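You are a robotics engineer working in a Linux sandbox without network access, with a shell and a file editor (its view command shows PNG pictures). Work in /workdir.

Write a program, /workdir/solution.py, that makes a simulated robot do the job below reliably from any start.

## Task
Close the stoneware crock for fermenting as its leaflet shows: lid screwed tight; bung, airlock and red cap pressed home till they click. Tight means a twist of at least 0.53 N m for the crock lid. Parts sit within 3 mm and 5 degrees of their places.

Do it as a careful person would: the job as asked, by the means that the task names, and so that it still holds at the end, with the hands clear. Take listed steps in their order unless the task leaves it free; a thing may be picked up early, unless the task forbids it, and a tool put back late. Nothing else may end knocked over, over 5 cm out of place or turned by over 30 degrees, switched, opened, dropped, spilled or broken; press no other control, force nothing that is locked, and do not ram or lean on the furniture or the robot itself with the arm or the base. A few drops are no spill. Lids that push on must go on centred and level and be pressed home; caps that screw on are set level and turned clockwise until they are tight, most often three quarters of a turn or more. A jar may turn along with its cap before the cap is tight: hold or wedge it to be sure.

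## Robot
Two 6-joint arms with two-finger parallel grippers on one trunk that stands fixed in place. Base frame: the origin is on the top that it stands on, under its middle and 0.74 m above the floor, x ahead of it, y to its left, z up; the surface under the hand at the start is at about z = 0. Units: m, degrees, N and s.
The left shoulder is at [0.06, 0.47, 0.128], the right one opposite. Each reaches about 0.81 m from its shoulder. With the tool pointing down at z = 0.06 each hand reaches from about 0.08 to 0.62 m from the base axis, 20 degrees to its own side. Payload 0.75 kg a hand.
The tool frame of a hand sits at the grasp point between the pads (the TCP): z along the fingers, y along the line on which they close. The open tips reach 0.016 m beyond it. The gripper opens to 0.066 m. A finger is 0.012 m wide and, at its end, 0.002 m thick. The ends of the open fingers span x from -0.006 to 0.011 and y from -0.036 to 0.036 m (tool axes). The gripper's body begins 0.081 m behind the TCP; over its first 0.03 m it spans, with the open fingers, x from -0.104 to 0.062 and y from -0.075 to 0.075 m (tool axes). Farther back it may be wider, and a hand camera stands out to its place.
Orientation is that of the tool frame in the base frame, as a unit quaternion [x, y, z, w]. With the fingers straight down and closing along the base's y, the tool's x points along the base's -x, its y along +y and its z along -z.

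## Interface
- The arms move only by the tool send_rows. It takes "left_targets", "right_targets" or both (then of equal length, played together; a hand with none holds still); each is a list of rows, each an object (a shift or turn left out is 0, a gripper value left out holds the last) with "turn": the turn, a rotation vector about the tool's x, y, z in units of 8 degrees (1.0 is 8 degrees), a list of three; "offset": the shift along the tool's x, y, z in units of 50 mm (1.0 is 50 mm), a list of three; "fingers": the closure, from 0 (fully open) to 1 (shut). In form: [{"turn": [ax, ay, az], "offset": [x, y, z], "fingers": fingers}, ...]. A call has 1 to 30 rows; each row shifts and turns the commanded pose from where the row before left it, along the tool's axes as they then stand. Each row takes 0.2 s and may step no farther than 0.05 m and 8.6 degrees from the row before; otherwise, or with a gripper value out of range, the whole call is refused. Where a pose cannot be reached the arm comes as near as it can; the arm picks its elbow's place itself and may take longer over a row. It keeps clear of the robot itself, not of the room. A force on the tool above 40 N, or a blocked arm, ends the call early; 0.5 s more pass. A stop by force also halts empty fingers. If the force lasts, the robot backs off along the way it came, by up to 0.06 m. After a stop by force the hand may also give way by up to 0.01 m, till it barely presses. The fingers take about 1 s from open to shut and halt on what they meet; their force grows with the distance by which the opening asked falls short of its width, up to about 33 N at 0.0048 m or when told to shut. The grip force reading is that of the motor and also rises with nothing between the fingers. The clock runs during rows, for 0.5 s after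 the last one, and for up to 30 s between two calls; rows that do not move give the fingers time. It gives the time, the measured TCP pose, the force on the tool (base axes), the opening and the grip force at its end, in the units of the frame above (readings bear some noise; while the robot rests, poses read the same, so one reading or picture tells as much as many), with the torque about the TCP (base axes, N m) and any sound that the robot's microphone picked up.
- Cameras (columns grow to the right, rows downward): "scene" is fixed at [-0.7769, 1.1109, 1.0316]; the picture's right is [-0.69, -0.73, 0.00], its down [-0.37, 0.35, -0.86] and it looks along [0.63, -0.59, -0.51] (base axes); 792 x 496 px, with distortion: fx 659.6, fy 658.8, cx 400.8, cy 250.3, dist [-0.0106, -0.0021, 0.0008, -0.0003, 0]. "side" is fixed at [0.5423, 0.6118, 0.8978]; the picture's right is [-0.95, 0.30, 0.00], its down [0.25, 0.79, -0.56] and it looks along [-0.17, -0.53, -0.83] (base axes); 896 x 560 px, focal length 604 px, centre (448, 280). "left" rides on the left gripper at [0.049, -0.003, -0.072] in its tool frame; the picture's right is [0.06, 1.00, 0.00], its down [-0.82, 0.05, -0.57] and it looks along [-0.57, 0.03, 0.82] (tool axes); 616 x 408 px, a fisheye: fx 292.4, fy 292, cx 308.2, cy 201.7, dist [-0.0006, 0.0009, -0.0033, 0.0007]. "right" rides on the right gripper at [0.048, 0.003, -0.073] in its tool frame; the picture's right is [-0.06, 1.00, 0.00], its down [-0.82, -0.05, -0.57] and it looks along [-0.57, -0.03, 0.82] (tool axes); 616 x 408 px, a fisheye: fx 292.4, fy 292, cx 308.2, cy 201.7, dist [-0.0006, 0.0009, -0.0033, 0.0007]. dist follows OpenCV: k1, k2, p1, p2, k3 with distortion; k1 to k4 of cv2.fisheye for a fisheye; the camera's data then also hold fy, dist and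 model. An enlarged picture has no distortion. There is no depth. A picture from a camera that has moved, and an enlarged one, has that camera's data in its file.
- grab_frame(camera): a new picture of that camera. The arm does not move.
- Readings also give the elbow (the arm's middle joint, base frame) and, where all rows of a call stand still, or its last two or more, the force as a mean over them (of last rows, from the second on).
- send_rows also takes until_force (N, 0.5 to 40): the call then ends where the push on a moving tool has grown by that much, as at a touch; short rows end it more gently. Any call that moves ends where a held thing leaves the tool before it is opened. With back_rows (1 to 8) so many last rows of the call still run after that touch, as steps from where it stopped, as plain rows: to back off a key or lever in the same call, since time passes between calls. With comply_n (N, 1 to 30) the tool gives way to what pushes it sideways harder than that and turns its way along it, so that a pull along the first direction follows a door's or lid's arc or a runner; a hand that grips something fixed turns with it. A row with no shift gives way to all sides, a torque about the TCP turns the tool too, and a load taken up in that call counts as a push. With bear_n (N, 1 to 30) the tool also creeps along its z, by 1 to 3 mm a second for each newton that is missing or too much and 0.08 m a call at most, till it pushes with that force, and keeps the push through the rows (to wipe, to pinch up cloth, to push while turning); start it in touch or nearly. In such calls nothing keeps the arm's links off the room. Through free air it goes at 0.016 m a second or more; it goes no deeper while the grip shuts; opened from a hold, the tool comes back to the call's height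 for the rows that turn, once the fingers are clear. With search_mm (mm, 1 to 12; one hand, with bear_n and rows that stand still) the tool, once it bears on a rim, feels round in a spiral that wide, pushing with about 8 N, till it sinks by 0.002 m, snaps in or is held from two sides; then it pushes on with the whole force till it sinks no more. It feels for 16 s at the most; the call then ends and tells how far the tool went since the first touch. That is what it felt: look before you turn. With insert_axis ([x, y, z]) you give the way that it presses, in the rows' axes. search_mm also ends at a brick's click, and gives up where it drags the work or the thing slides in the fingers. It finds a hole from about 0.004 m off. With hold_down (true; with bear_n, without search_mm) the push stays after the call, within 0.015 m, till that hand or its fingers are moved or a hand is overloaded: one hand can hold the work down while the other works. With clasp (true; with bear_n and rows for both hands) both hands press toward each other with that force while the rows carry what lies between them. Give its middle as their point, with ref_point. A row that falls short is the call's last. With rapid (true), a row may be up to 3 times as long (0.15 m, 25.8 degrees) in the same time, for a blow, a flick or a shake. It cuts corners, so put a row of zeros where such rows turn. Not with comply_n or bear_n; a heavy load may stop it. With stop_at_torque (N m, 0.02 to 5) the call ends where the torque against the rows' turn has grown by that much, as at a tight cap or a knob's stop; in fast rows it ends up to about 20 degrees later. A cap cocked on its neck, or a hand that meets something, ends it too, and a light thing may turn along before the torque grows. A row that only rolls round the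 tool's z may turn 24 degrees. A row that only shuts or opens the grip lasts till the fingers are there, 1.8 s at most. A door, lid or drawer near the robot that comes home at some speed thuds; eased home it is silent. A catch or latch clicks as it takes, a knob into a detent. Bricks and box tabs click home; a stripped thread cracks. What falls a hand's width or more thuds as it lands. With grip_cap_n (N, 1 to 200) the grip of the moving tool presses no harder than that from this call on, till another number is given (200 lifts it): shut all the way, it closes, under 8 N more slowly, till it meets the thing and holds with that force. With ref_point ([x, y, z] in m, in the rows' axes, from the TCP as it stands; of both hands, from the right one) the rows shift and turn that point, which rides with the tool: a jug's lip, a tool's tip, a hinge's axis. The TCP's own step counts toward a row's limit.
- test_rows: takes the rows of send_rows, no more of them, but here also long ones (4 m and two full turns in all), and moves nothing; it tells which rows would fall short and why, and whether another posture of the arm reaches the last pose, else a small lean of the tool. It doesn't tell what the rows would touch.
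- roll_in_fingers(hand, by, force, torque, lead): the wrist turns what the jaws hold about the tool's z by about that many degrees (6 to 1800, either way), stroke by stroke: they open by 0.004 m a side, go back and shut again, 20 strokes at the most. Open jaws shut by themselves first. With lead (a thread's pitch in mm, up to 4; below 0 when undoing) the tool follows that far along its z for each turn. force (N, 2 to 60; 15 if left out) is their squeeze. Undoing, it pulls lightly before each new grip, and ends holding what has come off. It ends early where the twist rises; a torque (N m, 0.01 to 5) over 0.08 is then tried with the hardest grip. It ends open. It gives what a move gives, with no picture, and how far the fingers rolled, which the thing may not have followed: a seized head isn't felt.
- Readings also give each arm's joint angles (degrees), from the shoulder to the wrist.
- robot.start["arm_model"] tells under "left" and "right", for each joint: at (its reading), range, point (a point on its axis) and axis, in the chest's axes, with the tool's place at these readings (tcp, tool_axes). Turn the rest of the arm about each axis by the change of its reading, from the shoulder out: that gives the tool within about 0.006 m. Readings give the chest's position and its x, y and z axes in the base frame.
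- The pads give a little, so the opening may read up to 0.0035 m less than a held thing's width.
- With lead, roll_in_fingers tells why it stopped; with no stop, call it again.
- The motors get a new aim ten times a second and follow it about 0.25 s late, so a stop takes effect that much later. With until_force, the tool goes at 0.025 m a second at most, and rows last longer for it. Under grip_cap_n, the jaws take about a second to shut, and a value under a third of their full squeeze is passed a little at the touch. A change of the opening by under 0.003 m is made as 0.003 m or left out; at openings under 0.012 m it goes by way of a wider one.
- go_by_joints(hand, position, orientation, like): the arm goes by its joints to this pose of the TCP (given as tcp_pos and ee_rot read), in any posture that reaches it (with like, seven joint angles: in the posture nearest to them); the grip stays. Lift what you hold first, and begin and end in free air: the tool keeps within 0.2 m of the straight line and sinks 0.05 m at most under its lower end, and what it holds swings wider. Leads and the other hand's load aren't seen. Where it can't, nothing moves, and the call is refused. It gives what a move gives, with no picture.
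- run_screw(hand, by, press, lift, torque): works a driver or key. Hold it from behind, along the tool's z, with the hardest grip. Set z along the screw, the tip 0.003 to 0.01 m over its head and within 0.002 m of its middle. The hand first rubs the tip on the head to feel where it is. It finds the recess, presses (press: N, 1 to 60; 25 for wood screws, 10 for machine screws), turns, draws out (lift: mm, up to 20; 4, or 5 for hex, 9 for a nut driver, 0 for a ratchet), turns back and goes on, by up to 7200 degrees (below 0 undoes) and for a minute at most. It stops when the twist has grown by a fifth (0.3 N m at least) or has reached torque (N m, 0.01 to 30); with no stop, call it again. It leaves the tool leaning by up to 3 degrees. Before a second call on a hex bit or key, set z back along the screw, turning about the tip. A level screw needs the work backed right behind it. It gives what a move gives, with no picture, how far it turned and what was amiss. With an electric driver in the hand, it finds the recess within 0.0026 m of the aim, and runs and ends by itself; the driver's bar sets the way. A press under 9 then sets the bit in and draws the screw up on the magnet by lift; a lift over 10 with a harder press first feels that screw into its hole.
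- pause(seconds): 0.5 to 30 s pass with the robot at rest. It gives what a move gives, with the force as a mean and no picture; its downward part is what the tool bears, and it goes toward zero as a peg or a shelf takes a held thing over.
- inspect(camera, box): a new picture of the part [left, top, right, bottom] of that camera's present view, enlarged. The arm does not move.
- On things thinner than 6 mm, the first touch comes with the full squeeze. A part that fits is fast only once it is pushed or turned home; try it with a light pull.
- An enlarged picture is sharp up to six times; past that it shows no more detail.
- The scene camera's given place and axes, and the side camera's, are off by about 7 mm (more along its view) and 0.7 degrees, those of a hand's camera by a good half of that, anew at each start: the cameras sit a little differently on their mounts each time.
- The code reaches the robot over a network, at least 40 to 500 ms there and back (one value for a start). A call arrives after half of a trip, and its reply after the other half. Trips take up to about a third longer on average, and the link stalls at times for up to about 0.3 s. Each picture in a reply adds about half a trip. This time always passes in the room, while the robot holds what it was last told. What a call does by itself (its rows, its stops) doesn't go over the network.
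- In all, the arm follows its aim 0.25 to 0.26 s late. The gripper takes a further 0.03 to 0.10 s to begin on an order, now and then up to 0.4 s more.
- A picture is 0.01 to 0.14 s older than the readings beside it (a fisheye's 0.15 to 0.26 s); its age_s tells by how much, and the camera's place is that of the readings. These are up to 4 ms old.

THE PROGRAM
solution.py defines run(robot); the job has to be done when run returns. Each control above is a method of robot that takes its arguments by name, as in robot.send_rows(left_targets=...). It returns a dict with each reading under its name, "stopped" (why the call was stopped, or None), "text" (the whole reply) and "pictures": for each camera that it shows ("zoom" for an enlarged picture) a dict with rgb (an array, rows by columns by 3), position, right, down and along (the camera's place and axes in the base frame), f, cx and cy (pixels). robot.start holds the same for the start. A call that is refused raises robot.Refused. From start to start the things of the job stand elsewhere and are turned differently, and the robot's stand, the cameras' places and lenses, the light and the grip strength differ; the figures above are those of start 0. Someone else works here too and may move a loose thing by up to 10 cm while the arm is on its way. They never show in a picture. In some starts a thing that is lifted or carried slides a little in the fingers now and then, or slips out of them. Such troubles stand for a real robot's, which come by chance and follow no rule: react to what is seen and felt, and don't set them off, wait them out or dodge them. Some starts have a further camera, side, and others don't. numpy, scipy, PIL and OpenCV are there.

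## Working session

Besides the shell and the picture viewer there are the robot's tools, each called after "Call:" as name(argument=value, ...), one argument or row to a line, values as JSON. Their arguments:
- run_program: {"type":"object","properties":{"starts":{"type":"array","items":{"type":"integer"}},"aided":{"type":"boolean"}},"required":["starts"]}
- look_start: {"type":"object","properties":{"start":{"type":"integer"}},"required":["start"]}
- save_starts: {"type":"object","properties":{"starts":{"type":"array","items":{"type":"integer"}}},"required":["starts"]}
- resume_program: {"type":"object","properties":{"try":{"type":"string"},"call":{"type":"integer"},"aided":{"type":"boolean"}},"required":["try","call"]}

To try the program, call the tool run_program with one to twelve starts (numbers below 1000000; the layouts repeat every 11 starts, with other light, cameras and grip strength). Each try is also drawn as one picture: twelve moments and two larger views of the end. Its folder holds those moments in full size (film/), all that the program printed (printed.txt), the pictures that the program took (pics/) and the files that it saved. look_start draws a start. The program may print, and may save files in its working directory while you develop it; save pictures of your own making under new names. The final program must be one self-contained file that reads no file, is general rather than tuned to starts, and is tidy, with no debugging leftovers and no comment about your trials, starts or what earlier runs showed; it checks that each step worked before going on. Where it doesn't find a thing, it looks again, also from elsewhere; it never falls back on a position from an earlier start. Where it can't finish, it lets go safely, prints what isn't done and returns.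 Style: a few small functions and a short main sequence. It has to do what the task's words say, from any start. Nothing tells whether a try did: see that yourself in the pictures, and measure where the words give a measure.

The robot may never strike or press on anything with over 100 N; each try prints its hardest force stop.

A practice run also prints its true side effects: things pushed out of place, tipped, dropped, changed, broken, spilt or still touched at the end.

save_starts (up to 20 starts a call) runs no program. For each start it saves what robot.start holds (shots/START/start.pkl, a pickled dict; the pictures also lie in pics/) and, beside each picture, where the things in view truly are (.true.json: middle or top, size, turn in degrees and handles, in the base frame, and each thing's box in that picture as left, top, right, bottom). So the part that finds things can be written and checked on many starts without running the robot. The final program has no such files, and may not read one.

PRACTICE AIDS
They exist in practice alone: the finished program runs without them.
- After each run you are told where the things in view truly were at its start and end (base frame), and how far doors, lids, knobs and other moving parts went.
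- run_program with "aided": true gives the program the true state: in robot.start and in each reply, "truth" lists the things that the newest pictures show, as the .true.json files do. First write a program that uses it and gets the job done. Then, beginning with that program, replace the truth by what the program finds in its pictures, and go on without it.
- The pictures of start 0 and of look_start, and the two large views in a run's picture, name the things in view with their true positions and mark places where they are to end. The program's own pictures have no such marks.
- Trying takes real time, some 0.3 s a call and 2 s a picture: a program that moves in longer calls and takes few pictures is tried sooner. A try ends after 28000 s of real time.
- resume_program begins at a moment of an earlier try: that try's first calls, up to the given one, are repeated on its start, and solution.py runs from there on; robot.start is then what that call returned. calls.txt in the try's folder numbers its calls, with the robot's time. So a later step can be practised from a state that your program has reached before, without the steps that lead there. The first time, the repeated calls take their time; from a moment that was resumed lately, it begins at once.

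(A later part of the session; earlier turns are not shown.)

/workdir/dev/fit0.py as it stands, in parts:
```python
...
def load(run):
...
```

View /workdir/start0/pics/000_side.png

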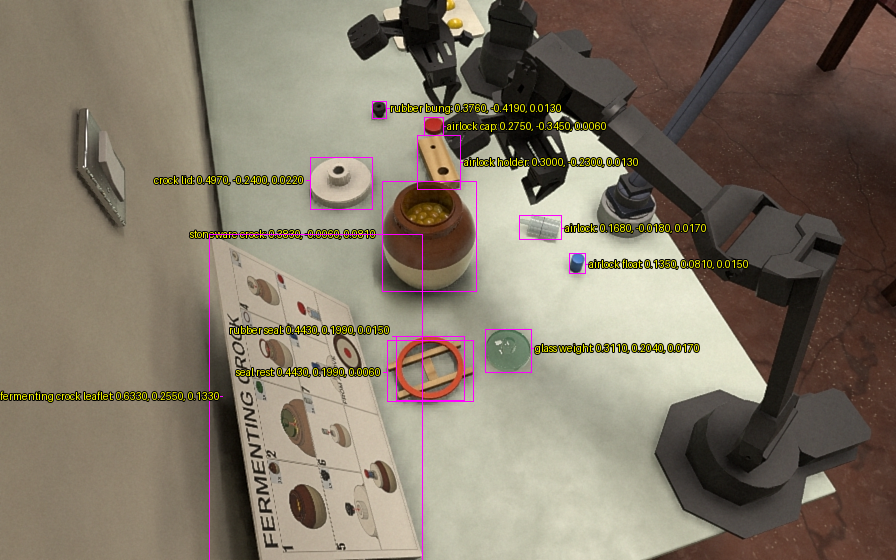

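```bash
cd /workdir; python3 - <<'E'
import pickle,json,glob,numpy as np
for s in range(11):
    T={}
    for f in glob.glob(f'shots/{s}/pics/*.true.json'):
        d=json.load(open(f))
        for t in (d if isinstance(d,list) else d.get('things',[])): T[t['name']]=t
    print(s,' '.join(f"{k.split()[-1]}({t['centre'][0]:.2f},{t['centre'][1]:.2f}"+(f",{t.get('yaw')}" if k in('airlock','airlock holder','seal rest') else '')+")" for k,t in sorted(T.items())), list(pickle.load(open(f'shots/{s}/start.pkl','rb'))['pictures']))
E
ls runs/005_start0 | head -80
```

```text
0 airlock(0.17,-0.02,145.0) cap(0.28,-0.34) float(0.14,0.08) holder(0.30,-0.23,-90.0) lid(0.50,-0.24) leaflet(0.63,0.26) weight(0.31,0.20) bung(0.38,-0.42) seal(0.44,0.20) rest(0.44,0.20,-86.0) crock(0.38,-0.01) ['scene', 'right', 'left', 'side']
1 airlock(0.12,-0.21,-32.0) cap(0.23,-0.31) float(0.13,0.20) holder(0.25,-0.18,-90.0) lid(0.56,-0.20) leaflet(0.58,0.29) weight(0.24,0.19) rocker(0.68,0.15) bung(0.39,-0.36) seal(0.38,0.21) rest(0.38,0.21,-103.0) crock(0.27,0.03) ['scene', 'right', 'left', 'side']
2 airlock(0.38,-0.39,-93.0) cap(0.19,-0.31) float(0.27,0.24) holder(0.25,-0.18,-90.0) lid(0.49,-0.20) leaflet(0.58,0.35) weight(0.13,-0.00) rocker(0.68,0.15) bung(0.20,-0.10) seal(0.39,0.23) rest(0.39,0.23,-95.0) crock(0.32,0.05) ['scene', 'right', 'left', 'side']
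3 airlock(0.45,-0.17,-106.0) cap(0.34,-0.36) float(0.49,0.36) holder(0.30,-0.18,-90.0) lid(0.57,-0.03) weight(0.22,0.18) bung(0.44,-0.28) seal(0.44,0.19) rest(0.44,0.19,-75.0) crock(0.25,0.02) ['scene', 'right', 'left', 'side']
4 airlock(0.24,-0.18,99.0) cap(0.37,-0.39) float(0.14,0.24) holder(0.30,-0.23,-90.0) lid(0.44,-0.11) leaflet(0.63,0.24) weight(0.23,0.14) bung(0.42,0.08) seal(0.40,0.20) rest(0.40,0.20,-80.0) crock(0.25,-0.05) ['scene', 'right', 'left', 'side']
5 airlock(0.23,-0.39,-36.0) cap(0.55,-0.31) float(0.25,0.13) holder(0.30,-0.23,-90.0) lid(0.44,-0.18) leaflet(0.63,0.28) weight(0.24,0.24) bung(0.22,-0.03) seal(0.43,0.21) rest(0.43,0.21,-82.0) crock(0.41,0.01) ['scene', 'right', 'left', 'side']
6 airlock(0.27,-0.09,142.0) cap(0.36,-0.30) float(0.15,-0.02) holder(0.25,-0.18,-90.0) lid(0.51,-0.31) leaflet(0.57,0.28) weight(0.28,0.10) rocker(0.68,0.15) bung(0.25,-0.04) seal(0.34,0.25) rest(0.34,0.25,-104.0) crock(0.45,-0.08) ['scene', 'right', 'left', 'side']
7 airlock(0.17,-0.15,79.0) cap(0.38,-0.33) float(0.25,0.18) holder(0.26,-0.15,-95.0) lid(0.50,-0.16) leaflet(0.59,0.29) weight(0.19,0.08) rocker(0.68,0.15) bung(0.17,-0.05) seal(0.39,0.20) rest(0.39,0.20,-81.0) crock(0.37,0.02) ['scene', 'right', 'left', 'side']
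8 airlock(0.17,-0.09,-18.0) cap(0.19,-0.33) float(0.16,0.14) holder(0.25,-0.18,-90.0) lid(0.38,-0.19) leaflet(0.58,0.30) weight(0.25,0.19) rocker(0.68,0.15) bung(0.18,-0.17) seal(0.39,0.24) rest(0.39,0.24,-104.0) crock(0.31,0.05) ['scene', 'right', 'left', 'side']
9 airlock(0.24,-0.32,7.0) cap(0.40,-0.36) float(0.10,0.23) holder(0.25,-0.18,-90.0) lid(0.42,-0.21) leaflet(0.58,0.30) weight(0.44,-0.05) rocker(0.68,0.15) bung(0.31,-0.32) seal(0.31,0.27) rest(0.31,0.27,-108.0) crock(0.23,0.01) ['scene', 'right', 'left', 'side']
10 airlock(0.34,-0.24,180.0) cap(0.20,-0.36) float(0.18,0.21) holder(0.25,-0.18,-90.0) lid(0.49,-0.22) leaflet(0.58,0.26) weight(0.40,-0.05) rocker(0.68,0.15) bung(0.33,-0.14) seal(0.39,0.10) rest(0.39,0.10,-73.0) crock(0.18,-0.01) ['scene', 'right', 'left', 'side']
airlock0_f.png
airlock0_z.png
airlock1_f.png
airlock1_z.png
bung0_f.png
bung0_z.png
bung1_f.png
bung1_z.png
bung2_f.png
bung2_z.png
calls.txt
cap0_f.png
cap0_z.png
cap1_f.png
cap1_z.png
crock0_f.png
crock0_z.png
crock1_f.png
crock1_z.png
crock2_f.png
crock2_z.png
crock3_f.png
crock3_z.png
film
film.png
float0_f.png
float0_z.png
float1_f.png
float1_z.png
holder0_f.png
holder0_z.png
holder1_f.png
holder1_z.png
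lid0_f.png
lid0_z.png
lid1_f.png
lid1_z.png
lid2_f.png
lid2_z.png
log.pkl
pics
printed.txt
seal0_f.png
seal0_z.png
seal1_f.png
seal1_z.png
solution.py
weight0_f.png
weight0_z.png
weight1_f.png
weight1_z.png
weight2_f.png
weight2_z.png
```

```bash
cd /workdir/runs/005_start0; python3 ../../dev/mont.py 4 400 265 airlock0_f.png airlock1_z.png bung1_f.png cap0_f.png crock1_f.png crock0_z.png lid0_f.png lid1_z.png seal0_f.png weight1_f.png float0_f.png holder0_z.png
```

```text
(no output)
```

View /workdir/pics/m.png

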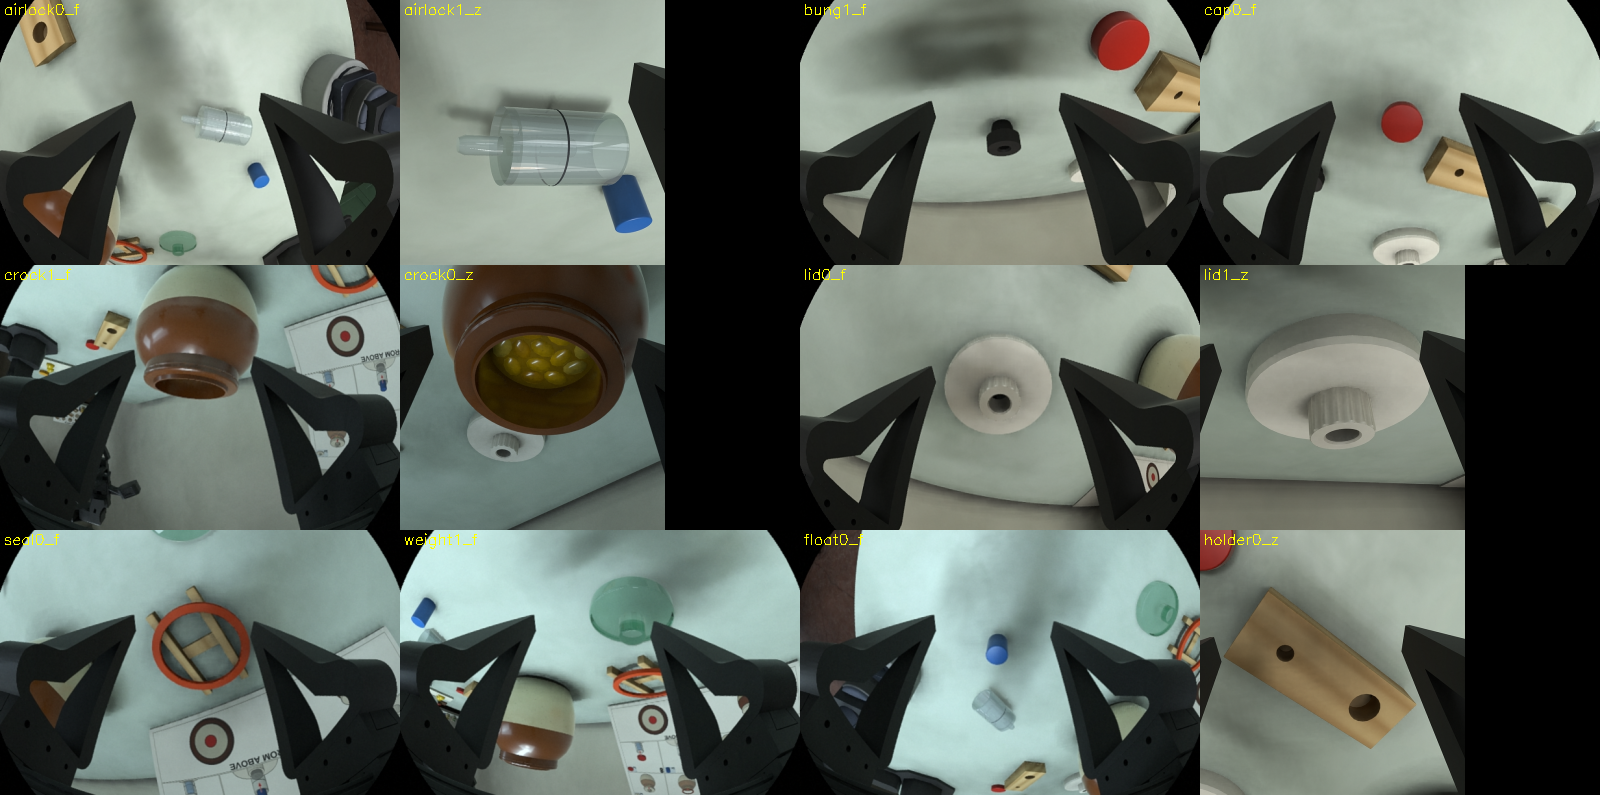

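```bash
cd /workdir; ls runs/006_start1/pics | head -12; ls runs/006_start1/pics | wc -l; head -c 600 runs/006_start1/calls.txt; cat runs/006_start1/pics/$(ls runs/006_start1/pics | grep json | sed -n 3p); cd dev; python3 mont.py 5 320 212 $(for s in 0 1 2 3 4 5 6 7 8 9 10 11 12 13 14 15 16 17 18 19; do ls ../shots/$s/pics/*right.png; done)
```

```text
000_left.json
000_left.png
000_right.json
000_right.png
000_scene.json
000_scene.png
000_side.json
000_side.png
005_zoom.json
005_zoom.png
007_zoom.json
007_zoom.png
120
1 2.2 s send_rows
2 4.6 s send_rows
3 6.1 s send_rows
4 6.2 s inspect
5 8.1 s send_rows
6 8.3 s inspect
7 10.4 s send_rows
8 10.5 s inspect
9 12.4 s send_rows
10 12.6 s inspect
11 12.8 s grab_frame
12 14.7 s send_rows
13 16.7 s send_rows
14 18.5 s send_rows
15 18.6 s grab_frame
16 21.6 s send_rows
17 21.7 s grab_frame
18 24.0 s send_rows
19 24.1 s grab_frame
20 26.0 s send_rows
21 26.2 s grab_frame
22 27.8 s send_rows
23 27.9 s grab_frame
24 30.6 s send_rows
25 30.7 s grab_frame
26 33.9 s send_rows
27 34.0 s grab_frame
28 35.5 s send_rows
29 35.7 s grab_frame
30 37.2 s send_rows
31 37.3 s grab{"position": [-0.5775, -0.8007, 1.4667], "right": [0.6366, -0.7712, 0.0], "down": [-0.5764, -0.4759, -0.6643], "along": [0.5123, 0.4229, -0.7475], "f": 659.6, "cx": 400.8, "cy": 250.3, "fy": 658.8, "dist": [-0.0106, -0.0021, 0.0008, -0.0003, 0], "model": "radial", "age_s": 0.097}
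```

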